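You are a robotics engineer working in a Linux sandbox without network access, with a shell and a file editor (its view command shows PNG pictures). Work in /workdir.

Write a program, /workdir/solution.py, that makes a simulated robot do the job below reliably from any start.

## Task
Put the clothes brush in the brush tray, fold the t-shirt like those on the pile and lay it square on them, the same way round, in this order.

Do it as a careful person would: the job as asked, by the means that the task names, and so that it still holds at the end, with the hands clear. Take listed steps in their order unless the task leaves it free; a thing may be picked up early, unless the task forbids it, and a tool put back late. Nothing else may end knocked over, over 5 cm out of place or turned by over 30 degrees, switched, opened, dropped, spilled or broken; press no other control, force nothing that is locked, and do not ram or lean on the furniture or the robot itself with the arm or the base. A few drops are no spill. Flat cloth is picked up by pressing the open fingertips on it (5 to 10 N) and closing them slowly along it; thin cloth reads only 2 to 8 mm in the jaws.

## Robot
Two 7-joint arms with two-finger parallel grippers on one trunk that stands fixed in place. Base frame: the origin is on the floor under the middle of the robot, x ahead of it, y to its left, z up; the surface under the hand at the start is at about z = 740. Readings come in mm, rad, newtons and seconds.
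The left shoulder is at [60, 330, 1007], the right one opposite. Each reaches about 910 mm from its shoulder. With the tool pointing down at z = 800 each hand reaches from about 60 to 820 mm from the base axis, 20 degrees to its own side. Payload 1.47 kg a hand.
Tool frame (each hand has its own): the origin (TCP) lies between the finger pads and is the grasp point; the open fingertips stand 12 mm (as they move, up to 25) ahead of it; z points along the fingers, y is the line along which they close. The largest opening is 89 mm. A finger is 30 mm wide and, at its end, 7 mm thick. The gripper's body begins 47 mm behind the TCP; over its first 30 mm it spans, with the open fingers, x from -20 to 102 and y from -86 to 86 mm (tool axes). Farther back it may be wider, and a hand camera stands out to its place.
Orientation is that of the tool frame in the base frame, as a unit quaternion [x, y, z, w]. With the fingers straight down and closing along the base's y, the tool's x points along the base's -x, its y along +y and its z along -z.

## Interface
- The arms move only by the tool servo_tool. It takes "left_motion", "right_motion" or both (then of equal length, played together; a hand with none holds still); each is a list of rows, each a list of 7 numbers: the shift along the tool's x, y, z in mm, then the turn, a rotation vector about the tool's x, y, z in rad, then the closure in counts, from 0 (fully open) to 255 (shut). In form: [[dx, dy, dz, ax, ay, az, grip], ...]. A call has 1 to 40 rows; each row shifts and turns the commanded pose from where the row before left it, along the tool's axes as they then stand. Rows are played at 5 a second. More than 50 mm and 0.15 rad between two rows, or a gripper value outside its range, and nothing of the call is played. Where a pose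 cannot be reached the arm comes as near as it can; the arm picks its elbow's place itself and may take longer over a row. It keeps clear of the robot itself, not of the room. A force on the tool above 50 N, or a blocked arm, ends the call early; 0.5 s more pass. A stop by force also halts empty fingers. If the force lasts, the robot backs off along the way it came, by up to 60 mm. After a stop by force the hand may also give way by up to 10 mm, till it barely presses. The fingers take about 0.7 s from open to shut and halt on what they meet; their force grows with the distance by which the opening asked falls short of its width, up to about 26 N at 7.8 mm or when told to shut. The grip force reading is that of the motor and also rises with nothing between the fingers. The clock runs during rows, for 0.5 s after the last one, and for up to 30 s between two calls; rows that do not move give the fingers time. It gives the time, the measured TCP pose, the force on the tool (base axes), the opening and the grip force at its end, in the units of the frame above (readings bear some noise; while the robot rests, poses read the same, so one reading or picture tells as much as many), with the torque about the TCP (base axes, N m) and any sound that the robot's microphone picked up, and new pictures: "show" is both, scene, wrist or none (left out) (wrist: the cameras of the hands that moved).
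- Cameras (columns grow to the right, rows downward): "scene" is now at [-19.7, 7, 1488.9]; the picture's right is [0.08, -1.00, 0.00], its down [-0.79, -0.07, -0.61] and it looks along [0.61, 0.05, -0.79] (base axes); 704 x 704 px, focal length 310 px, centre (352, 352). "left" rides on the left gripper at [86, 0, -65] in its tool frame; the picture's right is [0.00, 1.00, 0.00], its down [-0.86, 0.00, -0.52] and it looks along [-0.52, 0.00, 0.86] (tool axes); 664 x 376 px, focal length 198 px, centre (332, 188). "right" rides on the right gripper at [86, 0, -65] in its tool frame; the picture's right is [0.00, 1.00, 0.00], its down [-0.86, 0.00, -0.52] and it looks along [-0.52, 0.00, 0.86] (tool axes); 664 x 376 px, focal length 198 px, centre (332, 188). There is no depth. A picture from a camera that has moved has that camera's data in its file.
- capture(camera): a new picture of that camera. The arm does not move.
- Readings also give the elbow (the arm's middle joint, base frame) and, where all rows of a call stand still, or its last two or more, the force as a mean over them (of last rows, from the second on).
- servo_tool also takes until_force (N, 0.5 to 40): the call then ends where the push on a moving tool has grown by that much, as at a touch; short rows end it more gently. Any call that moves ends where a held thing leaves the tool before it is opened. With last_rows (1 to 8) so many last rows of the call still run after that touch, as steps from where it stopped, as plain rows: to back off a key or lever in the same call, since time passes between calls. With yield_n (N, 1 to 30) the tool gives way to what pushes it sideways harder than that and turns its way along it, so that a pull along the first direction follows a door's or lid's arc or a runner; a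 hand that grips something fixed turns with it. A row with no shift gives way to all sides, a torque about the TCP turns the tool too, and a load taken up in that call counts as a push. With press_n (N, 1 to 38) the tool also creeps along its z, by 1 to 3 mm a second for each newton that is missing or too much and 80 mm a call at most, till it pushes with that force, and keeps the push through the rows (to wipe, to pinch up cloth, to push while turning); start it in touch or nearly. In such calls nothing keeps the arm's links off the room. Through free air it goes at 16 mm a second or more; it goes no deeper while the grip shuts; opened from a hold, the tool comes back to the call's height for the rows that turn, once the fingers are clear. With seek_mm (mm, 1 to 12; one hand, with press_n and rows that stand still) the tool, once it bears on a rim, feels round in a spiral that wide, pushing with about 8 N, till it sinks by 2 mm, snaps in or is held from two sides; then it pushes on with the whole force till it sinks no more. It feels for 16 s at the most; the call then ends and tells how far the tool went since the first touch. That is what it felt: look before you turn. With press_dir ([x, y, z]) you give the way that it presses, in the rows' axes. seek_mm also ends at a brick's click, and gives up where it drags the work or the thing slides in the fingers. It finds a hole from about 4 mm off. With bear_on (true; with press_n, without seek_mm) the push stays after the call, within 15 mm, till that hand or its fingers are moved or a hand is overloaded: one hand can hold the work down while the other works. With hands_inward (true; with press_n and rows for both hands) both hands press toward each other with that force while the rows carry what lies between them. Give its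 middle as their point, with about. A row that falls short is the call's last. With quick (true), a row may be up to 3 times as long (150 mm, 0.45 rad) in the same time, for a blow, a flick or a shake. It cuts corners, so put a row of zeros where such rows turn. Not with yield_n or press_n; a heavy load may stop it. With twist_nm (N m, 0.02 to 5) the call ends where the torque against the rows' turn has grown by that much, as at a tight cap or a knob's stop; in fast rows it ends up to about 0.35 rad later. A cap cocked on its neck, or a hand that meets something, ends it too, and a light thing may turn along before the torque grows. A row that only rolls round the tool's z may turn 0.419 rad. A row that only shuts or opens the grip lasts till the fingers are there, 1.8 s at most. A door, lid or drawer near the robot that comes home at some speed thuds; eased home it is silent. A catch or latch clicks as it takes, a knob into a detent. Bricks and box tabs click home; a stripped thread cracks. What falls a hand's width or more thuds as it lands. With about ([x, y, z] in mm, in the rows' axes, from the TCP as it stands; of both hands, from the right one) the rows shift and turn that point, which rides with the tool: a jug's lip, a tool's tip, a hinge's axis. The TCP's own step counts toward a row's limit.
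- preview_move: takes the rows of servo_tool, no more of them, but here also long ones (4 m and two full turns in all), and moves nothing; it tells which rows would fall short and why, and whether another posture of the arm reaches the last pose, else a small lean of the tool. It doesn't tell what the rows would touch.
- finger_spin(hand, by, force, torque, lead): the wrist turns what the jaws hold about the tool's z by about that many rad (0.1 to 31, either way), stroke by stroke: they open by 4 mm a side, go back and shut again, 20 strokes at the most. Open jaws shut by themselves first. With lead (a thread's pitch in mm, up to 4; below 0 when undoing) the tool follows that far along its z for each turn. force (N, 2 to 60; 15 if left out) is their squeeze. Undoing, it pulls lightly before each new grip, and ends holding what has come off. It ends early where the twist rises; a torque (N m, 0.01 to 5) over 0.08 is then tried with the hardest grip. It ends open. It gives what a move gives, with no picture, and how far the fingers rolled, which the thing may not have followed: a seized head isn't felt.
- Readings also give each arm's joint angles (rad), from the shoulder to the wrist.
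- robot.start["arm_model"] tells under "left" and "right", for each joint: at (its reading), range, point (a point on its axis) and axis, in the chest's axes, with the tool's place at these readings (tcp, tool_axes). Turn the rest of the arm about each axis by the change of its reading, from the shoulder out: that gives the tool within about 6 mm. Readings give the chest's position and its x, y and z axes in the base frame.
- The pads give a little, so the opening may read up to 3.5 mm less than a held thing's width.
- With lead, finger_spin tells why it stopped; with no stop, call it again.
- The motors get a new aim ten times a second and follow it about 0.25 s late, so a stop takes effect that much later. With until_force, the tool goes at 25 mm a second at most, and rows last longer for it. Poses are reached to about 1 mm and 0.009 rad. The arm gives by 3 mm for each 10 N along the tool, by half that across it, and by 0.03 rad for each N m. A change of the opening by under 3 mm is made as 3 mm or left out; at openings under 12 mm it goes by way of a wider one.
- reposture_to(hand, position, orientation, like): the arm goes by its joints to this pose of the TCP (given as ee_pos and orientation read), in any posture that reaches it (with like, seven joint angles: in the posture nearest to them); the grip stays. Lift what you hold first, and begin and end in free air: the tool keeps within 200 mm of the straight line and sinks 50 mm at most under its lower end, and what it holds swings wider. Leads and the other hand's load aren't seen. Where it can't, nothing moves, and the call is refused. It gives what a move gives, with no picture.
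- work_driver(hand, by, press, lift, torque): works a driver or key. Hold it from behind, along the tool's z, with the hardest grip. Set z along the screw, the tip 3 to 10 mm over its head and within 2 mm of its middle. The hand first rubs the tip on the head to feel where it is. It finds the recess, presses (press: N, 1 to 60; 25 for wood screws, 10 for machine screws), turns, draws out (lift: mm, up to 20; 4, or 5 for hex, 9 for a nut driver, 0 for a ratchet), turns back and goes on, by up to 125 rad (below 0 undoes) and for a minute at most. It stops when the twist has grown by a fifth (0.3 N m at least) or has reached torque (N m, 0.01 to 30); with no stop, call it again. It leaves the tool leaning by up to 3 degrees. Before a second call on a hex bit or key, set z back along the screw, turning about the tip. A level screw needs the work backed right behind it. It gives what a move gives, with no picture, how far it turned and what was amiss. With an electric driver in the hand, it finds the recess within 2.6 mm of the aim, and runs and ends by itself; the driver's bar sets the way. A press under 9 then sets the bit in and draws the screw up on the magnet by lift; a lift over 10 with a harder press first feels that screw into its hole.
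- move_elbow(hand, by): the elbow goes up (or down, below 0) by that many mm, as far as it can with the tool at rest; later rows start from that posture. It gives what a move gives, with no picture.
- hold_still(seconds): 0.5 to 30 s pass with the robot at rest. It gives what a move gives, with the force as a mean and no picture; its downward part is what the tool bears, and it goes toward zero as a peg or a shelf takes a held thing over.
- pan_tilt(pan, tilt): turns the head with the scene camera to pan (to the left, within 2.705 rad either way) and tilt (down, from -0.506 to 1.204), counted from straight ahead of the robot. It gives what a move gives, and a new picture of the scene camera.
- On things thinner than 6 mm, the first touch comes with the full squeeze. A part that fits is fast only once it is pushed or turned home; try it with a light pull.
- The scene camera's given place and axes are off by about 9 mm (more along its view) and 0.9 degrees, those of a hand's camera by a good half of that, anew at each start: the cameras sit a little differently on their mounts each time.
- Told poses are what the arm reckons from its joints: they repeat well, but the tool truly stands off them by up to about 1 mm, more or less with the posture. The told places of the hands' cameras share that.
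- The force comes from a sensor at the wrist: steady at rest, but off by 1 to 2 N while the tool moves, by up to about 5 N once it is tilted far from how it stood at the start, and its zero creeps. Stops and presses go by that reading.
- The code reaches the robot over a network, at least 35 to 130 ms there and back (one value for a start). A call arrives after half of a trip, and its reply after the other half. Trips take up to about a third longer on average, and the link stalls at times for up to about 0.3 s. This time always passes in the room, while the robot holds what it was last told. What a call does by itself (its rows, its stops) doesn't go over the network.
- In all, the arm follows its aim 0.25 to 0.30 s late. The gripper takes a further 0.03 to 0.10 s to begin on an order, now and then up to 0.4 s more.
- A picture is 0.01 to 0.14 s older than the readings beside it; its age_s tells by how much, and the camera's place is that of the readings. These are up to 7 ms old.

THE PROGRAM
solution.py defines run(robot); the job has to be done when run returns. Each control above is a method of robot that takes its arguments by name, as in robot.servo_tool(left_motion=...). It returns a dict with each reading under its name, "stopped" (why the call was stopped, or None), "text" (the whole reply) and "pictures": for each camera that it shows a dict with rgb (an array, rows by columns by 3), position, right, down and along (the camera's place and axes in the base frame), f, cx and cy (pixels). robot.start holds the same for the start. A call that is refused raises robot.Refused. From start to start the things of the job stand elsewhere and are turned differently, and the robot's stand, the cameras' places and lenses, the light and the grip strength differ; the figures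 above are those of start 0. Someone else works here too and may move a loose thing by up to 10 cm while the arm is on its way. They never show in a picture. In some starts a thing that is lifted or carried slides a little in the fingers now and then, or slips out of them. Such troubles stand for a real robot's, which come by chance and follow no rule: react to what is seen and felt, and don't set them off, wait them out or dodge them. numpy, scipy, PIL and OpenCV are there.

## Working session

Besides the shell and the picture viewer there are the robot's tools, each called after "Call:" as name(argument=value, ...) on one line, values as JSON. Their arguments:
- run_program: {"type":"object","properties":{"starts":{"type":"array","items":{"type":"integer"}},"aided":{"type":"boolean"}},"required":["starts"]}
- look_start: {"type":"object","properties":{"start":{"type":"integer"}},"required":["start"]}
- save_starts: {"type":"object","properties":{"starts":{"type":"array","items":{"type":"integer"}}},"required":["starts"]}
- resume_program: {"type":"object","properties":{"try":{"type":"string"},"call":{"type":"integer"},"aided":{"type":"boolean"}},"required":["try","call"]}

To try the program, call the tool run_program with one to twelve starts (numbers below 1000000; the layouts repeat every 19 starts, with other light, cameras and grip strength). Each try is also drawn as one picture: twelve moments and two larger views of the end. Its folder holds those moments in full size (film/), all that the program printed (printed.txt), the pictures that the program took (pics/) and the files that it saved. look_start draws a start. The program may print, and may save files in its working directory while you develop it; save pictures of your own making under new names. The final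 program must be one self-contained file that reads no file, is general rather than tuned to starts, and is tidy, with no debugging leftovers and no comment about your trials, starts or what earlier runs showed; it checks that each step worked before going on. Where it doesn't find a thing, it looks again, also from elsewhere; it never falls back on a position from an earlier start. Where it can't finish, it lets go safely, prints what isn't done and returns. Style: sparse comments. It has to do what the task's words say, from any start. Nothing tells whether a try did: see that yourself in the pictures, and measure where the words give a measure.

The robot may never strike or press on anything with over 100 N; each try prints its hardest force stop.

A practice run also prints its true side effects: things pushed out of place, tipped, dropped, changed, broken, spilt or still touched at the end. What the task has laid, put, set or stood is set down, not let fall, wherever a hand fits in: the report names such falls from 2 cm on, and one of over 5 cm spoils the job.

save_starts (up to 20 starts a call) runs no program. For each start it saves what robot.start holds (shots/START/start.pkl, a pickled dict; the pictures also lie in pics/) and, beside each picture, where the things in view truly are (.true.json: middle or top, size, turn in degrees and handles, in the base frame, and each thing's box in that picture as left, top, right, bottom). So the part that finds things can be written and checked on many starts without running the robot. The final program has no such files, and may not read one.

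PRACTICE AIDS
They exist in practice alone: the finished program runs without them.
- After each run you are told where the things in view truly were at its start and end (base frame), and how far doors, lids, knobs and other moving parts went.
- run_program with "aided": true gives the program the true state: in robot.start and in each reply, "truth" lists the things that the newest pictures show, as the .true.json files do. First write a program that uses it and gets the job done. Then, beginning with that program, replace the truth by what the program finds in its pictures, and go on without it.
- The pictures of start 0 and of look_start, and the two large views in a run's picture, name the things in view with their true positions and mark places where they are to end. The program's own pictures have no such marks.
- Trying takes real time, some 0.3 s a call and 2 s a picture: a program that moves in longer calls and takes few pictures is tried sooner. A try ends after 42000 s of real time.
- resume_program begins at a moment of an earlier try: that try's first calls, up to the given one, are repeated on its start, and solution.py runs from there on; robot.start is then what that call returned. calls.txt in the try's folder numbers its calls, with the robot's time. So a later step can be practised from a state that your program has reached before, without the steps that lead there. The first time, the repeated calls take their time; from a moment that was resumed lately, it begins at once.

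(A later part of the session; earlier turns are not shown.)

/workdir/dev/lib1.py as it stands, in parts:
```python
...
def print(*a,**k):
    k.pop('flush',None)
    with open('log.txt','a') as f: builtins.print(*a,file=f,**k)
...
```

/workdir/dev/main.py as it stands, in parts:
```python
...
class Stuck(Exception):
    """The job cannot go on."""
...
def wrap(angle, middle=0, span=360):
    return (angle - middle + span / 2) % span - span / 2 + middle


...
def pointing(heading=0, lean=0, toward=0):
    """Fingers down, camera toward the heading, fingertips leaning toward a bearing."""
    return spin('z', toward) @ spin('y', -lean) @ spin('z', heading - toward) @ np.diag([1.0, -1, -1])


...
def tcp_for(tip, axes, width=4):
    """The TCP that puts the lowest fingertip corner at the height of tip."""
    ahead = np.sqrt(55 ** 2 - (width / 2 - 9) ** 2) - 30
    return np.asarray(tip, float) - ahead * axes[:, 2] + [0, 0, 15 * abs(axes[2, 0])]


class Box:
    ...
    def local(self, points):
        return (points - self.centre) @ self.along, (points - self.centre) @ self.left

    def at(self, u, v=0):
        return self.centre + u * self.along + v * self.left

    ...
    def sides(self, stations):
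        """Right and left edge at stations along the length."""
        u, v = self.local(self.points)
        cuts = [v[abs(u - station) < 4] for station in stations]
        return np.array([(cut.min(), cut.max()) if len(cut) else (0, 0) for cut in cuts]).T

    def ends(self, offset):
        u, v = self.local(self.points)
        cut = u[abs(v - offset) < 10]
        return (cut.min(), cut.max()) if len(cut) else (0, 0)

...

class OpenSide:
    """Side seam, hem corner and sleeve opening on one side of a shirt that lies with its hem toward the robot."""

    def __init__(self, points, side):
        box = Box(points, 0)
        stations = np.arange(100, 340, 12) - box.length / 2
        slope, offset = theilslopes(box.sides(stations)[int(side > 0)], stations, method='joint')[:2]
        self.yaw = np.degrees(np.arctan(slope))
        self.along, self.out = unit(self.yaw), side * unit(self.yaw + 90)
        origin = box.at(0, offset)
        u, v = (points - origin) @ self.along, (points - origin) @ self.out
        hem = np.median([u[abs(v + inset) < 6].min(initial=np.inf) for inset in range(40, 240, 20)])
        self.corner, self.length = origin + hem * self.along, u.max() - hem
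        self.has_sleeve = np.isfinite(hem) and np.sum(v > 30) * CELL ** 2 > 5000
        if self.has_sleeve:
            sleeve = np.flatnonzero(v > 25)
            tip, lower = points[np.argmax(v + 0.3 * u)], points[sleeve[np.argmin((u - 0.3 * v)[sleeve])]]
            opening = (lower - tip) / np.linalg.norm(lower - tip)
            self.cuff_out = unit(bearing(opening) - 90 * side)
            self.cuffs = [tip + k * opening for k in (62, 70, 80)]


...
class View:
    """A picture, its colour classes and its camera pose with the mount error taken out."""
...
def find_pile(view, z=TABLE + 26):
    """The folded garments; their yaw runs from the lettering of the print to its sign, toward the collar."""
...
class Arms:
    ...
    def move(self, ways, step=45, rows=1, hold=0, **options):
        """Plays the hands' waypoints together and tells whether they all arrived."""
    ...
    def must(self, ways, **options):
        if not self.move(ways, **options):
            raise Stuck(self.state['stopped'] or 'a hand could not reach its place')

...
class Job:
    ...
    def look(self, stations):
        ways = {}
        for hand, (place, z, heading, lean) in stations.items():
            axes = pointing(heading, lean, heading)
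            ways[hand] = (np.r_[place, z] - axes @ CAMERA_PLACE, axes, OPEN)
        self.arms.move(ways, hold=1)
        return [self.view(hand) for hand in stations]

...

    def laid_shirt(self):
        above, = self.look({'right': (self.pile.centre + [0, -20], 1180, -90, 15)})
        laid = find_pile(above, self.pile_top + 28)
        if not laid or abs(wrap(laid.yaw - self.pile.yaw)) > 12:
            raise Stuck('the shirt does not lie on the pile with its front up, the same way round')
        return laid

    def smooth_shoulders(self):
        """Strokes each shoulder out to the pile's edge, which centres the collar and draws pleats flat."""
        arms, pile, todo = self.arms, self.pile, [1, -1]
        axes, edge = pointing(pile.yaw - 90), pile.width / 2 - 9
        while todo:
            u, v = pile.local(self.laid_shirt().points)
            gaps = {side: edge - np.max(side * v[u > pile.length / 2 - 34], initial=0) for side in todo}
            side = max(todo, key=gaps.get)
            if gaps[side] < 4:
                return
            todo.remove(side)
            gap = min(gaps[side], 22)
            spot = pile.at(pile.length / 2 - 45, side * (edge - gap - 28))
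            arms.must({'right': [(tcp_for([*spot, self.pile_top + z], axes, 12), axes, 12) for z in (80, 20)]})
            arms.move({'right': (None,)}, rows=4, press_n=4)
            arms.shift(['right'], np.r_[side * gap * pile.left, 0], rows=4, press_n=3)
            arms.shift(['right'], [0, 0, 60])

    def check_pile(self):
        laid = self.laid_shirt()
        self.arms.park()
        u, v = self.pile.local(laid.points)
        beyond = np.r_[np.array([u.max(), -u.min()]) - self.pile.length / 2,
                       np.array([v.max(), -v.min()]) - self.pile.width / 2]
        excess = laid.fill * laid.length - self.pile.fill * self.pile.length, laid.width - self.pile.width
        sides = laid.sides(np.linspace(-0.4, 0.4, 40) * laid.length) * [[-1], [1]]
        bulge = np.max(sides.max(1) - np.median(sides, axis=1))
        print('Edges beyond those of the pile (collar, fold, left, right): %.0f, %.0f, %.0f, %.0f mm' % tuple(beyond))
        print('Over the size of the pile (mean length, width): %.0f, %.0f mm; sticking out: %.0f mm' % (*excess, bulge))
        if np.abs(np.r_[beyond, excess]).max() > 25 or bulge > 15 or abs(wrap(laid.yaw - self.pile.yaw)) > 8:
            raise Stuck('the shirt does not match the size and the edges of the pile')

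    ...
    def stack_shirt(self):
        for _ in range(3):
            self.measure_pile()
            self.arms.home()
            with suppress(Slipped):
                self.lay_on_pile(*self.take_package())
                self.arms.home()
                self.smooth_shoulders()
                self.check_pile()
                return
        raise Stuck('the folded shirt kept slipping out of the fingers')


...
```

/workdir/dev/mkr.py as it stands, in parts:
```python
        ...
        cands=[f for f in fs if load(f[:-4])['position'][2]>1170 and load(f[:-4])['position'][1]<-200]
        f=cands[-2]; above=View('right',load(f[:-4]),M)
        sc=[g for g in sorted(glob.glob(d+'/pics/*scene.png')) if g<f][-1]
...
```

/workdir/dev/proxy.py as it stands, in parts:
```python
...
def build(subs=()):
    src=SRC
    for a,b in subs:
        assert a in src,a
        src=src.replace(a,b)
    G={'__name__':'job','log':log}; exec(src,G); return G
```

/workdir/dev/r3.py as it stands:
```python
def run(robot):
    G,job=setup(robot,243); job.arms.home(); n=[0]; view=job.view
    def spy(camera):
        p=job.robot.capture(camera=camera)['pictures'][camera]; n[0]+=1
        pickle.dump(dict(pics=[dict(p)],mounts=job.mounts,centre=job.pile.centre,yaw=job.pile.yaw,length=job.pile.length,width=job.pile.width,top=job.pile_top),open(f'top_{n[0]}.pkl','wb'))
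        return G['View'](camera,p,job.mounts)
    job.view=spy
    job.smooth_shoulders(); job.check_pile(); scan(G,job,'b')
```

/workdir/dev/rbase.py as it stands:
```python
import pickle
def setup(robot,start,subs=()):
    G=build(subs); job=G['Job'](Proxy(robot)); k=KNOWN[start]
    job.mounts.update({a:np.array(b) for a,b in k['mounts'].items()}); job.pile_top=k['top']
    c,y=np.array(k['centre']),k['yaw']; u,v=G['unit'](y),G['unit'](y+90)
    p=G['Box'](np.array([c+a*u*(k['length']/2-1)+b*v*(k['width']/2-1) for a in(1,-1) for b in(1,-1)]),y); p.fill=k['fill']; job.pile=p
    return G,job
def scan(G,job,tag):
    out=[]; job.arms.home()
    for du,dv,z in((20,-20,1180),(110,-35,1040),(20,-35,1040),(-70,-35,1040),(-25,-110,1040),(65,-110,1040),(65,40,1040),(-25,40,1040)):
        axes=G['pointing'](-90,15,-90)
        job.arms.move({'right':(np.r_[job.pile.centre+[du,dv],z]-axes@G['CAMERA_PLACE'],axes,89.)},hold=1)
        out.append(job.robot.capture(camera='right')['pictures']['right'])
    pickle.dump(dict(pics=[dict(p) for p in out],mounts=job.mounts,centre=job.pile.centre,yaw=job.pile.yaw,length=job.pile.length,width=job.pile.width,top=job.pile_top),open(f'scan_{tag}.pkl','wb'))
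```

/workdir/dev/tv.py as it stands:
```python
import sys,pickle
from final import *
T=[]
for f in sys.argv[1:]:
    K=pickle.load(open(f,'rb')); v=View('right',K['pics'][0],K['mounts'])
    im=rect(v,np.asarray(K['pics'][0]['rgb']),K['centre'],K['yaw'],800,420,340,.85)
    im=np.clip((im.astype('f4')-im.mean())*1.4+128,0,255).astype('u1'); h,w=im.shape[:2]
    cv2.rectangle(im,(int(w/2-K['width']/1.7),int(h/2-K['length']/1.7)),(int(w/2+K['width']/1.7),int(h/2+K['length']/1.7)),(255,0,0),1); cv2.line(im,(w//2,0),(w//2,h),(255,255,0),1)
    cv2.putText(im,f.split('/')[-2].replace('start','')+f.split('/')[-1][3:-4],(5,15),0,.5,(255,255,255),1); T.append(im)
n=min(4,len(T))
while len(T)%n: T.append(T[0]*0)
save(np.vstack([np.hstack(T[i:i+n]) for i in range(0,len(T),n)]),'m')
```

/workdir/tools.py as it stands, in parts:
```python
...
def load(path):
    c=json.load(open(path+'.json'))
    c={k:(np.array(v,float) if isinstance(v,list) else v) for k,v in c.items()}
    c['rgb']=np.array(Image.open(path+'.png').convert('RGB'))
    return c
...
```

```bash
cd /workdir/dev; python - <<'E'
s=open('main.py').read()
def sub(a,b):
    global s
    assert s.count(a)==1,a; s=s.replace(a,b)
sub('''    def laid_shirt(self):
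        above, = self.look({'right': (self.pile.centre + [0, -20], 1180, -90, 15)})
        laid = find_pile(above, self.pile_top + 28)
        if not laid or abs(wrap(laid.yaw - self.pile.yaw)) > 12:
            raise Stuck('the shirt does not lie on the pile with its front up, the same way round')
        return laid
''','''    def laid_shirt(self):
        """The shirt on the pile, outlined at the height of its upper and of its lower half."""
        above, = self.look({'right': (self.pile.centre + [0, -20], 1180, -90, 15)})
        upper, lower = (find_pile(above, self.pile_top + z) for z in (28, 15))
        if not (upper and lower) or abs(wrap(upper.yaw - self.pile.yaw)) > 12:
            raise Stuck('the shirt does not lie on the pile with its front up, the same way round')
        return upper, lower
''')
sub("u, v = pile.local(self.laid_shirt().points)","u, v = pile.local(self.laid_shirt()[0].points)")
sub('''    def check_pile(self):
        laid = self.laid_shirt()
''','''    def tuck_sides(self):
        """Pushes a side in with the fingers' flanks where it sticks out."""
        axes = pointing(self.pile.yaw - 90)
        for _ in range(3):
            bulge, spot, outward = worst_bulge(self.laid_shirt()[1])
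            if bulge < 11:
                return
            outside, inside = spot + outward * (bulge + 26), spot + outward * 12
            down, push, away = ([(tcp_for([*point, self.pile_top + z], axes, 60), axes, 60) for point, z in way]
                                for way in ([(outside, 80), (outside, 13)], [(inside, 13)],
                                            [(outside, 15), (outside, 80)]))
            self.arms.must({'right': down})
            self.arms.move({'right': push}, step=8, until_force=5)
            self.arms.move({'right': away})

    def check_pile(self):
        laid, lower = self.laid_shirt()
''')
sub('''        sides = laid.sides(np.linspace(-0.4, 0.4, 40) * laid.length) * [[-1], [1]]
        bulge = np.max(sides.max(1) - np.median(sides, axis=1))
''','''        bulge = worst_bulge(lower)[0]
''')
sub('''                self.smooth_shoulders()
''','''                self.smooth_shoulders()
                self.tuck_sides()
''')
sub('''class OpenSide:
''','''def worst_bulge(box):
    """How far a folded garment's side sticks out beyond the line from fold to shoulder, where, and which way."""
    stations = np.linspace(-0.4, 0.38, 30) * box.length
    edges = box.sides(stations) * [[-1], [1]]
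    lines = np.linspace(edges[:, :3].mean(1), edges[:, -2:].max(1), len(stations), axis=1)
    row, k = np.unravel_index(np.argmax(ndimage.uniform_filter1d(edges - lines, 9)), edges.shape)
    side = 2 * row - 1
    return np.max(edges - lines), box.at(stations[k], side * lines[row, k]), side * box.left


class OpenSide:
''')
open('main.py','w').write(s)
E
cat > b18.py <<'E'
from final import *
import pickle
E=pickle.load(open('ends.pkl','rb'))
for i,(s,e) in enumerate(E.items()):
    v0,v1=View('right',e['before'],e['mounts']),View('right',e['after'],e['mounts']); top=e['top']
    p=find_pile(v0,top-5); b,spot,out=worst_bulge(find_pile(v1,top+15)); u,v=p.local(spot)
    print(f'{s}: {b:3.0f} at {u:4.0f},{v:5.0f}',end=' | ' if i%6<5 else '\n')
E
python b18.py
sed -e 's/243/254/; s/job.arms.home(); //; s/job.smooth_shoulders()/job.tuck_sides()/' r3.py > r4.py; cat r4.py; sed -i 's/f=cands\[-2\]/f=cands[1]/' mkr.py; python mkr.py r4.py 027 254
```

```text
212:  17 at   28,  143 | 213:   9 at   62, -144 | 214:   7 at   54,  135 | 215:   8 at   58, -142 | 216:   9 at   36,  134 | 217:  10 at   40,  137
218:   8 at   57, -147 | 219:  14 at   35,  131 | 220:   6 at  -28,  134 | 221:  11 at   13,  131 | 222:   6 at   44, -140 | 223:   7 at   34,  133
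224:   6 at   71, -143 | 225:  22 at   68,  133 | 226:  10 at   13,  137 | 227:   7 at   45,  132 | 228:   7 at   60,  130 | 229:  11 at   31,  134
230:  12 at   39,  133 | 231:  17 at   38,  137 | 232:  11 at   30,  133 | 233:  14 at   48, -141 | 234:   9 at   29, -138 | 235:   9 at    8,  138
236:   4 at   30,  142 | 237:   8 at    3,  136 | 238:   5 at   49, -145 | 239:   6 at   27, -143 | 240:  19 at   33,  132 | 241:  10 at   21,  137
242:  12 at    5, -144 | 243:   3 at    3,  133 | 244:   9 at   42,  133 | 245:  12 at   36,  132 | 246:   9 at   46,  130 | 247:   9 at  -50,  133
248:  17 at   47,  136 | 249:  20 at   49,  136 | 250:   9 at   42,  135 | 251:   6 at   60,  133 | 252:   6 at   64, -142 | 253:   8 at   53,  135
254:  20 at   32,  134 | 255:   5 at   73, -142 | 256:   8 at   43, -135 | 257:  12 at   44,  138 | 258:   9 at   41,  147 | 259:  13 at   65,  149
def run(robot):
    G,job=setup(robot,254); n=[0]; view=job.view
    def spy(camera):
        p=job.robot.capture(camera=camera)['pictures'][camera]; n[0]+=1
        pickle.dump(dict(pics=[dict(p)],mounts=job.mounts,centre=job.pile.centre,yaw=job.pile.yaw,length=job.pile.length,width=job.pile.width,top=job.pile_top),open(f'top_{n[0]}.pkl','wb'))
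        return G['View'](camera,p,job.mounts)
    job.view=spy
    job.tuck_sides(); job.check_pile(); scan(G,job,'b')
{254: (771.0, [389.0, -422.0])}
```

```bash
cd /workdir/dev; sed -i "s/setup(robot,254)/setup(robot,254,[('if bulge < 11:','print(bulge, spot)\\\\n            if bulge < (11 if _ else 0):')])/" r4.py; head -2 r4.py; python mkr.py r4.py 027 254; cd ..; python -c "
import solution as s
G=s.build([('if bulge < 11:','print(bulge, spot)\n            if bulge < (11 if _ else 0):')]); print('ok')"
```

```text
def run(robot):
    G,job=setup(robot,254,[('if bulge < 11:','print(bulge, spot)\n            if bulge < (11 if _ else 0):')]); n=[0]; view=job.view
{254: (771.0, [389.0, -422.0])}
ok
```

Call:
resume_program(try="027_start254", call=164, aided=false)

```text
start 254: the program ran to its end; ended at 308 s after 33 calls; force stops 0; side effects: none; picture: runs/028_start254/film.png
truly, at the start (base frame, mm): clothes brush middle [429.0, 494.0, 756.0], turned 49.0 degrees; brush tray top [687.0, -448.0, 744.0], turned -90.0 degrees; blue t-shirt middle [565.0, 70.0, 742.0], its own corners (two of the hem, then the upper outer ends) [[198.0, -179.0, 742.0], [198.0, 319.0, 742.0], [748.0, 432.0, 741.0], [747.0, -292.0, 741.0]], the middle of its top edge [878.0, 70.0, 742.0], 100% lying open; folded blue t-shirt middle [391.0, -422.0, 769.0], turned -89.0 degrees; folded blue t-shirt middle [397.0, -418.0, 749.0], turned -91.0 degrees
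truly, at the end (base frame, mm): clothes brush middle [690.0, -449.0, 760.0], turned -90.0 degrees; brush tray top [687.0, -448.0, 744.0], turned -90.0 degrees; blue t-shirt middle [382.0, -423.0, 794.0], its own corners (two of the hem, then the upper outer ends) [[493.0, -337.0, 786.0], [495.0, -466.0, 791.0], [459.0, -401.0, 786.0], [480.0, -432.0, 789.0]], the middle of its top edge [577.0, -424.0, 780.0], 29% lying open; folded blue t-shirt middle [392.0, -422.0, 769.0], turned -89.0 degrees; folded blue t-shirt middle [397.0, -418.0, 749.0], turned -91.0 degrees; brush tray middle [687.0, -448.0, 752.0], turned -90.0 degrees
10.587926674062828 [ 429.48904962 -278.95943523]
12.295149053657752 [ 428.96495929 -280.47590083]
9.112669493518922 [ 449.36414123 -278.42293513]
Edges beyond those of the pile (collar, fold, left, right): 9, 3, 3, -6 mm
Over the size of the pile (mean length, width): 7, 1 mm; sticking out: 10 mm
```

```bash
cd /workdir/dev; cp main027.py ../solution.py; d=$(ls -d ../runs/* | tail -1); echo $d; grep -A2 'servo_tool  tuck' $d/log.txt | grep -v '^--' | cut -c1-160 | sed 's/ q=.*//;s/<_run.*//'; python hm.py $d/scan_b.pkl; cp ../view/m.png ../view/h.png; python tv.py $d/top_*.pkl
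```

```text
../runs/028_start254
#3 [14s clk 274.1] servo_tool  tuck_sides
    right p=[426.4, -242.5, 804.5] F=[0.0, -0.5, 0.5] w=60.0
#4 [33s clk 275.6] servo_tool  tuck_sides
    right p=[429.5, -267.2, 804.6] F=[-0.3, -0.3, 0.6] w=60.0
#5 [47s clk 276.9] servo_tool  tuck_sides
    right p=[427.7, -241.6, 872.2] F=[-0.3, -0.4, 0.3] w=60.0
#6 [50s clk 278.9] servo_tool  look<laid_shirt<tuck_sides 
#8 [56s clk 281.5] servo_tool  tuck_sides
    right p=[427.6, -242.6, 804.3] F=[-0.4, -0.3, 0.5] w=60.5
#9 [73s clk 283.1] servo_tool  tuck_sides
    right p=[428.5, -269.3, 804.4] F=[-0.2, -0.3, 0.5] w=60.0
#10 [88s clk 284.4] servo_tool  tuck_sides
    right p=[427.2, -240.8, 871.7] F=[-0.5, -0.7, 0.4] w=60.5
#11 [91s clk 286.4] servo_tool  look<laid_shirt<tuck_sides 
254_b height over 780: p5 7 med 24 p95 37 p99.5 43 sd 9.4
```

```bash
md5sum /workdir/solution.py /workdir/dev/main027.py
```

```text
87203967b0c6ea3e9c421765ae625bea  /workdir/solution.py
87203967b0c6ea3e9c421765ae625bea  /workdir/dev/main027.py
```

View /workdir/view/m.png

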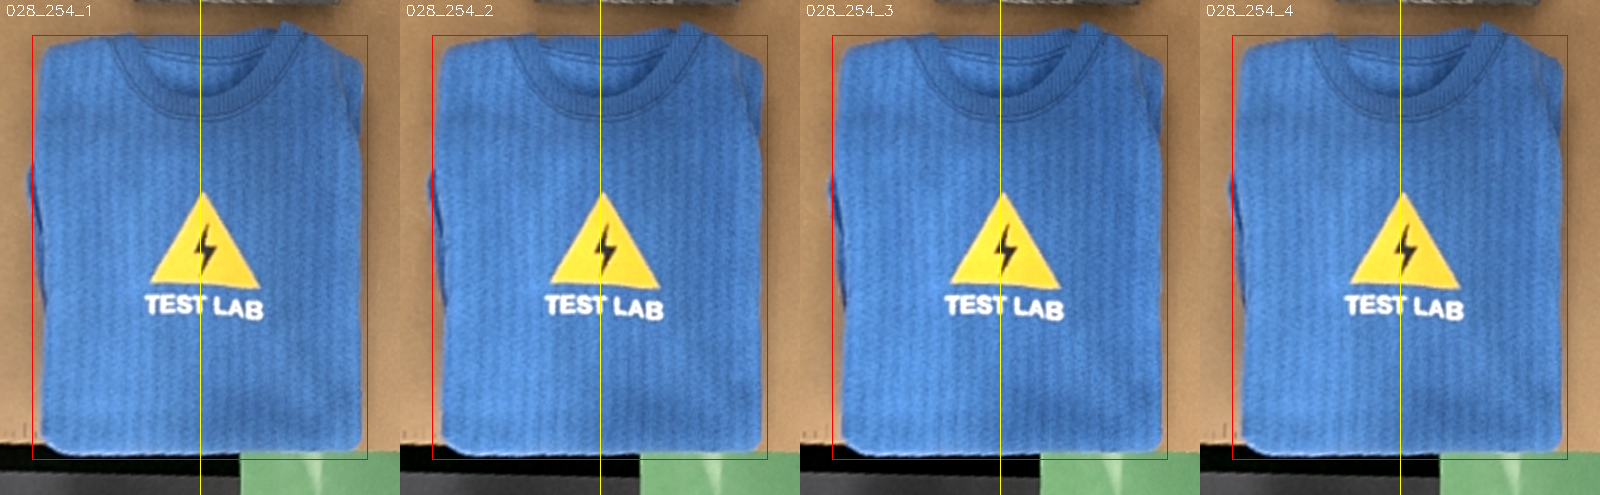

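View /workdir/view/h.png

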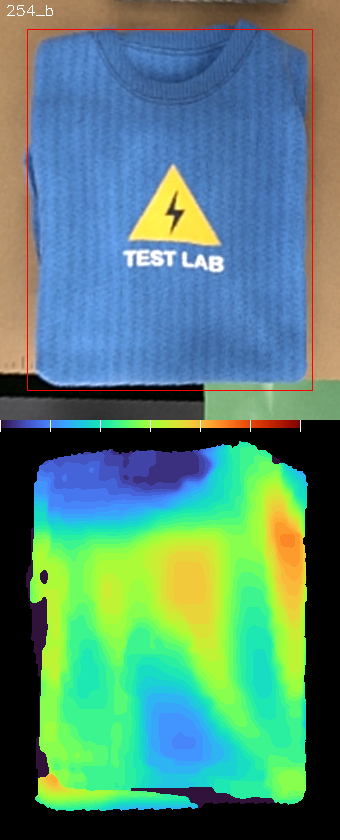

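```bash
cd /workdir/dev; cat > r5.py <<'E'
def run(robot):
    G,job=setup(robot,254,[('if bulge < 11:','print(bulge, spot)\n            if _ == 2:'),('spot + outward * 12','spot + outward * (2, -10)[_]'),
        ("            self.arms.move({'right': away})","            self.robot.capture(camera='right')\n            self.arms.move({'right': away})")]); n=[0]; view=job.view
    def spy(camera):
        p=job.robot.capture(camera=camera)['pictures'][camera]; n[0]+=1
        pickle.dump(dict(pics=[dict(p)],mounts=job.mounts,centre=job.pile.centre,yaw=job.pile.yaw,length=job.pile.length,width=job.pile.width,top=job.pile_top),open(f'top_{n[0]}.pkl','wb'))
        return G['View'](camera,p,job.mounts)
    job.view=spy
    job.tuck_sides()
E
python mkr.py r5.py 027 254
```

```text
{254: (771.0, [389.0, -422.0])}
```

Call:
resume_program(try="027_start254", call=164, aided=false)

```text
start 254: the program ran to its end; ended at 288 s after 14 calls; force stops 0; side effects: none; picture: runs/029_start254/film.png
truly, at the start (base frame, mm): clothes brush middle [429.0, 494.0, 756.0], turned 49.0 degrees; brush tray top [687.0, -448.0, 744.0], turned -90.0 degrees; blue t-shirt middle [565.0, 70.0, 742.0], its own corners (two of the hem, then the upper outer ends) [[198.0, -179.0, 742.0], [198.0, 319.0, 742.0], [748.0, 432.0, 741.0], [747.0, -292.0, 741.0]], the middle of its top edge [878.0, 70.0, 742.0], 100% lying open; folded blue t-shirt middle [391.0, -422.0, 769.0], turned -89.0 degrees; folded blue t-shirt middle [397.0, -418.0, 749.0], turned -91.0 degrees
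truly, at the end (base frame, mm): clothes brush middle [690.0, -449.0, 760.0], turned -90.0 degrees; brush tray top [687.0, -448.0, 744.0], turned -90.0 degrees; blue t-shirt middle [382.0, -424.0, 794.0], its own corners (two of the hem, then the upper outer ends) [[494.0, -340.0, 788.0], [495.0, -466.0, 791.0], [459.0, -401.0, 787.0], [480.0, -432.0, 789.0]], the middle of its top edge [577.0, -425.0, 780.0], 29% lying open; folded blue t-shirt middle [392.0, -422.0, 769.0], turned -89.0 degrees; folded blue t-shirt middle [397.0, -418.0, 749.0], turned -91.0 degrees
11.959304990861938 [ 419.06704327 -280.55328619]
7.030439621013386 [ 451.68822921 -280.04939896]
1.1764799398048353 [ 262.50417903 -563.98945112]
```

```bash
cd /workdir/dev; cp main027.py ../solution.py; d=$(ls -d ../runs/* | tail -1); echo $d; grep -A2 'servo_tool  tuck' $d/log.txt | grep -v '^--' | cut -c1-160 | sed 's/ q=.*//;s/<_run.*//'; python tv.py $d/top_*.pkl; ls $d/pics/*.png; python - <<E
import cv2,glob,numpy as np
fs=sorted(glob.glob('$d/pics/*right.png')); m=cv2.imread('/workdir/view/m.png')
ims=[cv2.resize(cv2.imread(f)[100:376,182:482],None,fx=2,fy=2,interpolation=cv2.INTER_CUBIC) for f in (fs[-4],fs[-2])]
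cv2.imwrite('/workdir/view/m.png',np.vstack([m,np.hstack(ims)]))
E
```

```text
../runs/029_start254
#3 [14s clk 274.0] servo_tool  tuck_sides
    right p=[417.2, -243.5, 804.6] F=[-0.1, -0.3, 0.7] w=60.0
#4 [39s clk 276.0] servo_tool  tuck_sides
    right p=[418.8, -278.6, 804.6] F=[-0.4, 0.2, 0.7] w=60.0
#5 [42s clk None] capture right tuck_sides
#6 [59s clk 277.4] servo_tool  tuck_sides
    right p=[416.3, -242.2, 871.8] F=[-0.5, -0.8, 0.1] w=60.0
#7 [63s clk 279.4] servo_tool  look<laid_shirt<tuck_sides 
#9 [69s clk 282.0] servo_tool  tuck_sides
    right p=[451.8, -246.7, 804.4] F=[0.0, -0.3, 0.3] w=60.5
#10 [118s clk 284.4] servo_tool  tuck_sides
    right p=[452.4, -291.4, 804.8] F=[-0.5, 0.0, 0.4] w=60.5
#11 [121s clk None] capture right tuck_sides
#12 [150s clk 285.7] servo_tool  tuck_sides
    right p=[449.5, -246.1, 872.1] F=[0.0, -0.5, 0.6] w=60.5
#13 [156s clk 287.7] servo_tool  look<laid_shirt<tuck_sides 
../runs/029_start254/pics/200_right.png
../runs/029_start254/pics/203_right.png
../runs/029_start254/pics/206_right.png
../runs/029_start254/pics/210_right.png
../runs/029_start254/pics/213_right.png
```

View /workdir/view/m.png

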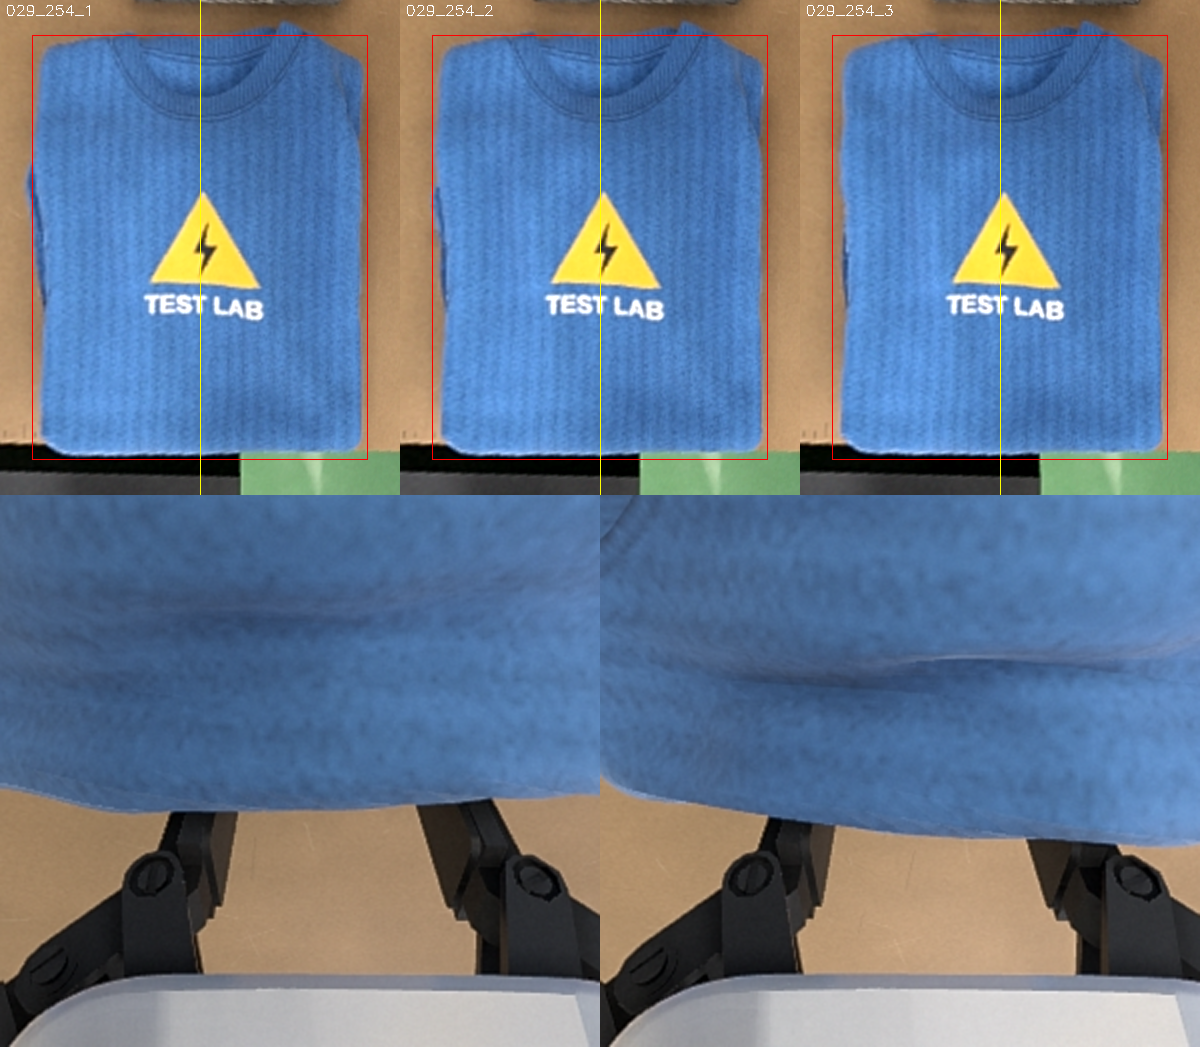

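```bash
cd /workdir/dev; python - <<'E'
s=open('main.py').read()
a=s[s.index("    def tuck_sides(self):"):s.index("    def check_pile(self):")]
b='''    def tuck_sides(self):
        """Pushes a side in where it sticks out, past its line, as the cloth springs back."""
        axes = pointing(self.pile.yaw - 90)

        def stand(offset, z):
            return tcp_for([*spot + offset * outward, self.pile_top + z], axes, 60), axes, 60

        for depth in (7, 10, 12):
            bulge, spot, outward = worst_bulge(self.laid_shirt()[1])
            if bulge < 11:
                return
            self.arms.must({'right': [stand(bulge + 26, 80), stand(bulge + 26, 13)]})
            self.arms.move({'right': stand(-depth, 13)}, step=8, until_force=5)
            self.arms.move({'right': [stand(bulge + 26, 15), stand(bulge + 26, 80)]})

'''
open('main.py','w').write(s.replace(a,b))
E
cd ..; cp dev/main.py solution.py; cp dev/main.py dev/main030.py; python - <<'E'
import sys,pickle,numpy as np
sys.path.insert(0,'/workdir')
import solution as S
E=pickle.load(open('/workdir/dev/ends.pkl','rb'))
class Arms:
    def must(s,w,**k): print('must',[np.round(x[0]).tolist() for x in w['right']])
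    def move(s,w,**k): w=w['right']; print('move',[np.round(x[0]).tolist() for x in (w if isinstance(w,list) else [w])],k)
    def park(s): pass
for s in ('254','233','256'):
    e=E[s]; j=S.Job.__new__(S.Job); j.arms=Arms(); j.pile_top=e['top']; j.pile=S.find_pile(S.View('right',e['before'],e['mounts']),e['top']-5)
    j.look=lambda st:[S.View('right',e['after'],e['mounts'])]
    print(s,j.pile.centre.round()); j.tuck_sides()
    try: j.check_pile()
    except S.Stuck as t: print('Stuck:',t)
E
awk 'length>120' solution.py | wc -l; md5sum solution.py
```

```text
254 [ 389. -422.]
must [[418.0, -242.0, 872.0], [418.0, -242.0, 805.0]]
move [[418.0, -295.0, 805.0]] {'step': 8, 'until_force': 5}
move [[418.0, -242.0, 807.0], [418.0, -242.0, 872.0]] {}
must [[418.0, -242.0, 872.0], [418.0, -242.0, 805.0]]
move [[419.0, -298.0, 805.0]] {'step': 8, 'until_force': 5}
move [[418.0, -242.0, 807.0], [418.0, -242.0, 872.0]] {}
must [[418.0, -242.0, 872.0], [418.0, -242.0, 805.0]]
move [[419.0, -300.0, 805.0]] {'step': 8, 'until_force': 5}
move [[418.0, -242.0, 807.0], [418.0, -242.0, 872.0]] {}
Edges beyond those of the pile (collar, fold, left, right): 2, 2, 5, 9 mm
Over the size of the pile (mean length, width): -4, 15 mm; sticking out: 20 mm
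Stuck: the shirt does not match the size and the edges of the pile
233 [ 386. -340.]
must [[436.0, -520.0, 873.0], [436.0, -520.0, 806.0]]
move [[437.0, -473.0, 806.0]] {'step': 8, 'until_force': 5}
move [[436.0, -520.0, 808.0], [436.0, -520.0, 873.0]] {}
must [[436.0, -520.0, 873.0], [436.0, -520.0, 806.0]]
move [[437.0, -470.0, 806.0]] {'step': 8, 'until_force': 5}
move [[436.0, -520.0, 808.0], [436.0, -520.0, 873.0]] {}
must [[436.0, -520.0, 873.0], [436.0, -520.0, 806.0]]
move [[437.0, -468.0, 806.0]] {'step': 8, 'until_force': 5}
move [[436.0, -520.0, 808.0], [436.0, -520.0, 873.0]] {}
Edges beyond those of the pile (collar, fold, left, right): 5, 10, -3, 7 mm
Over the size of the pile (mean length, width): 12, 2 mm; sticking out: 14 mm
256 [ 388. -323.]
Edges beyond those of the pile (collar, fold, left, right): 5, 5, -5, -4 mm
Over the size of the pile (mean length, width): 13, -7 mm; sticking out: 8 mm
0
e2e9687ebb618c4a18d3ea6ef100777e  solution.py
```

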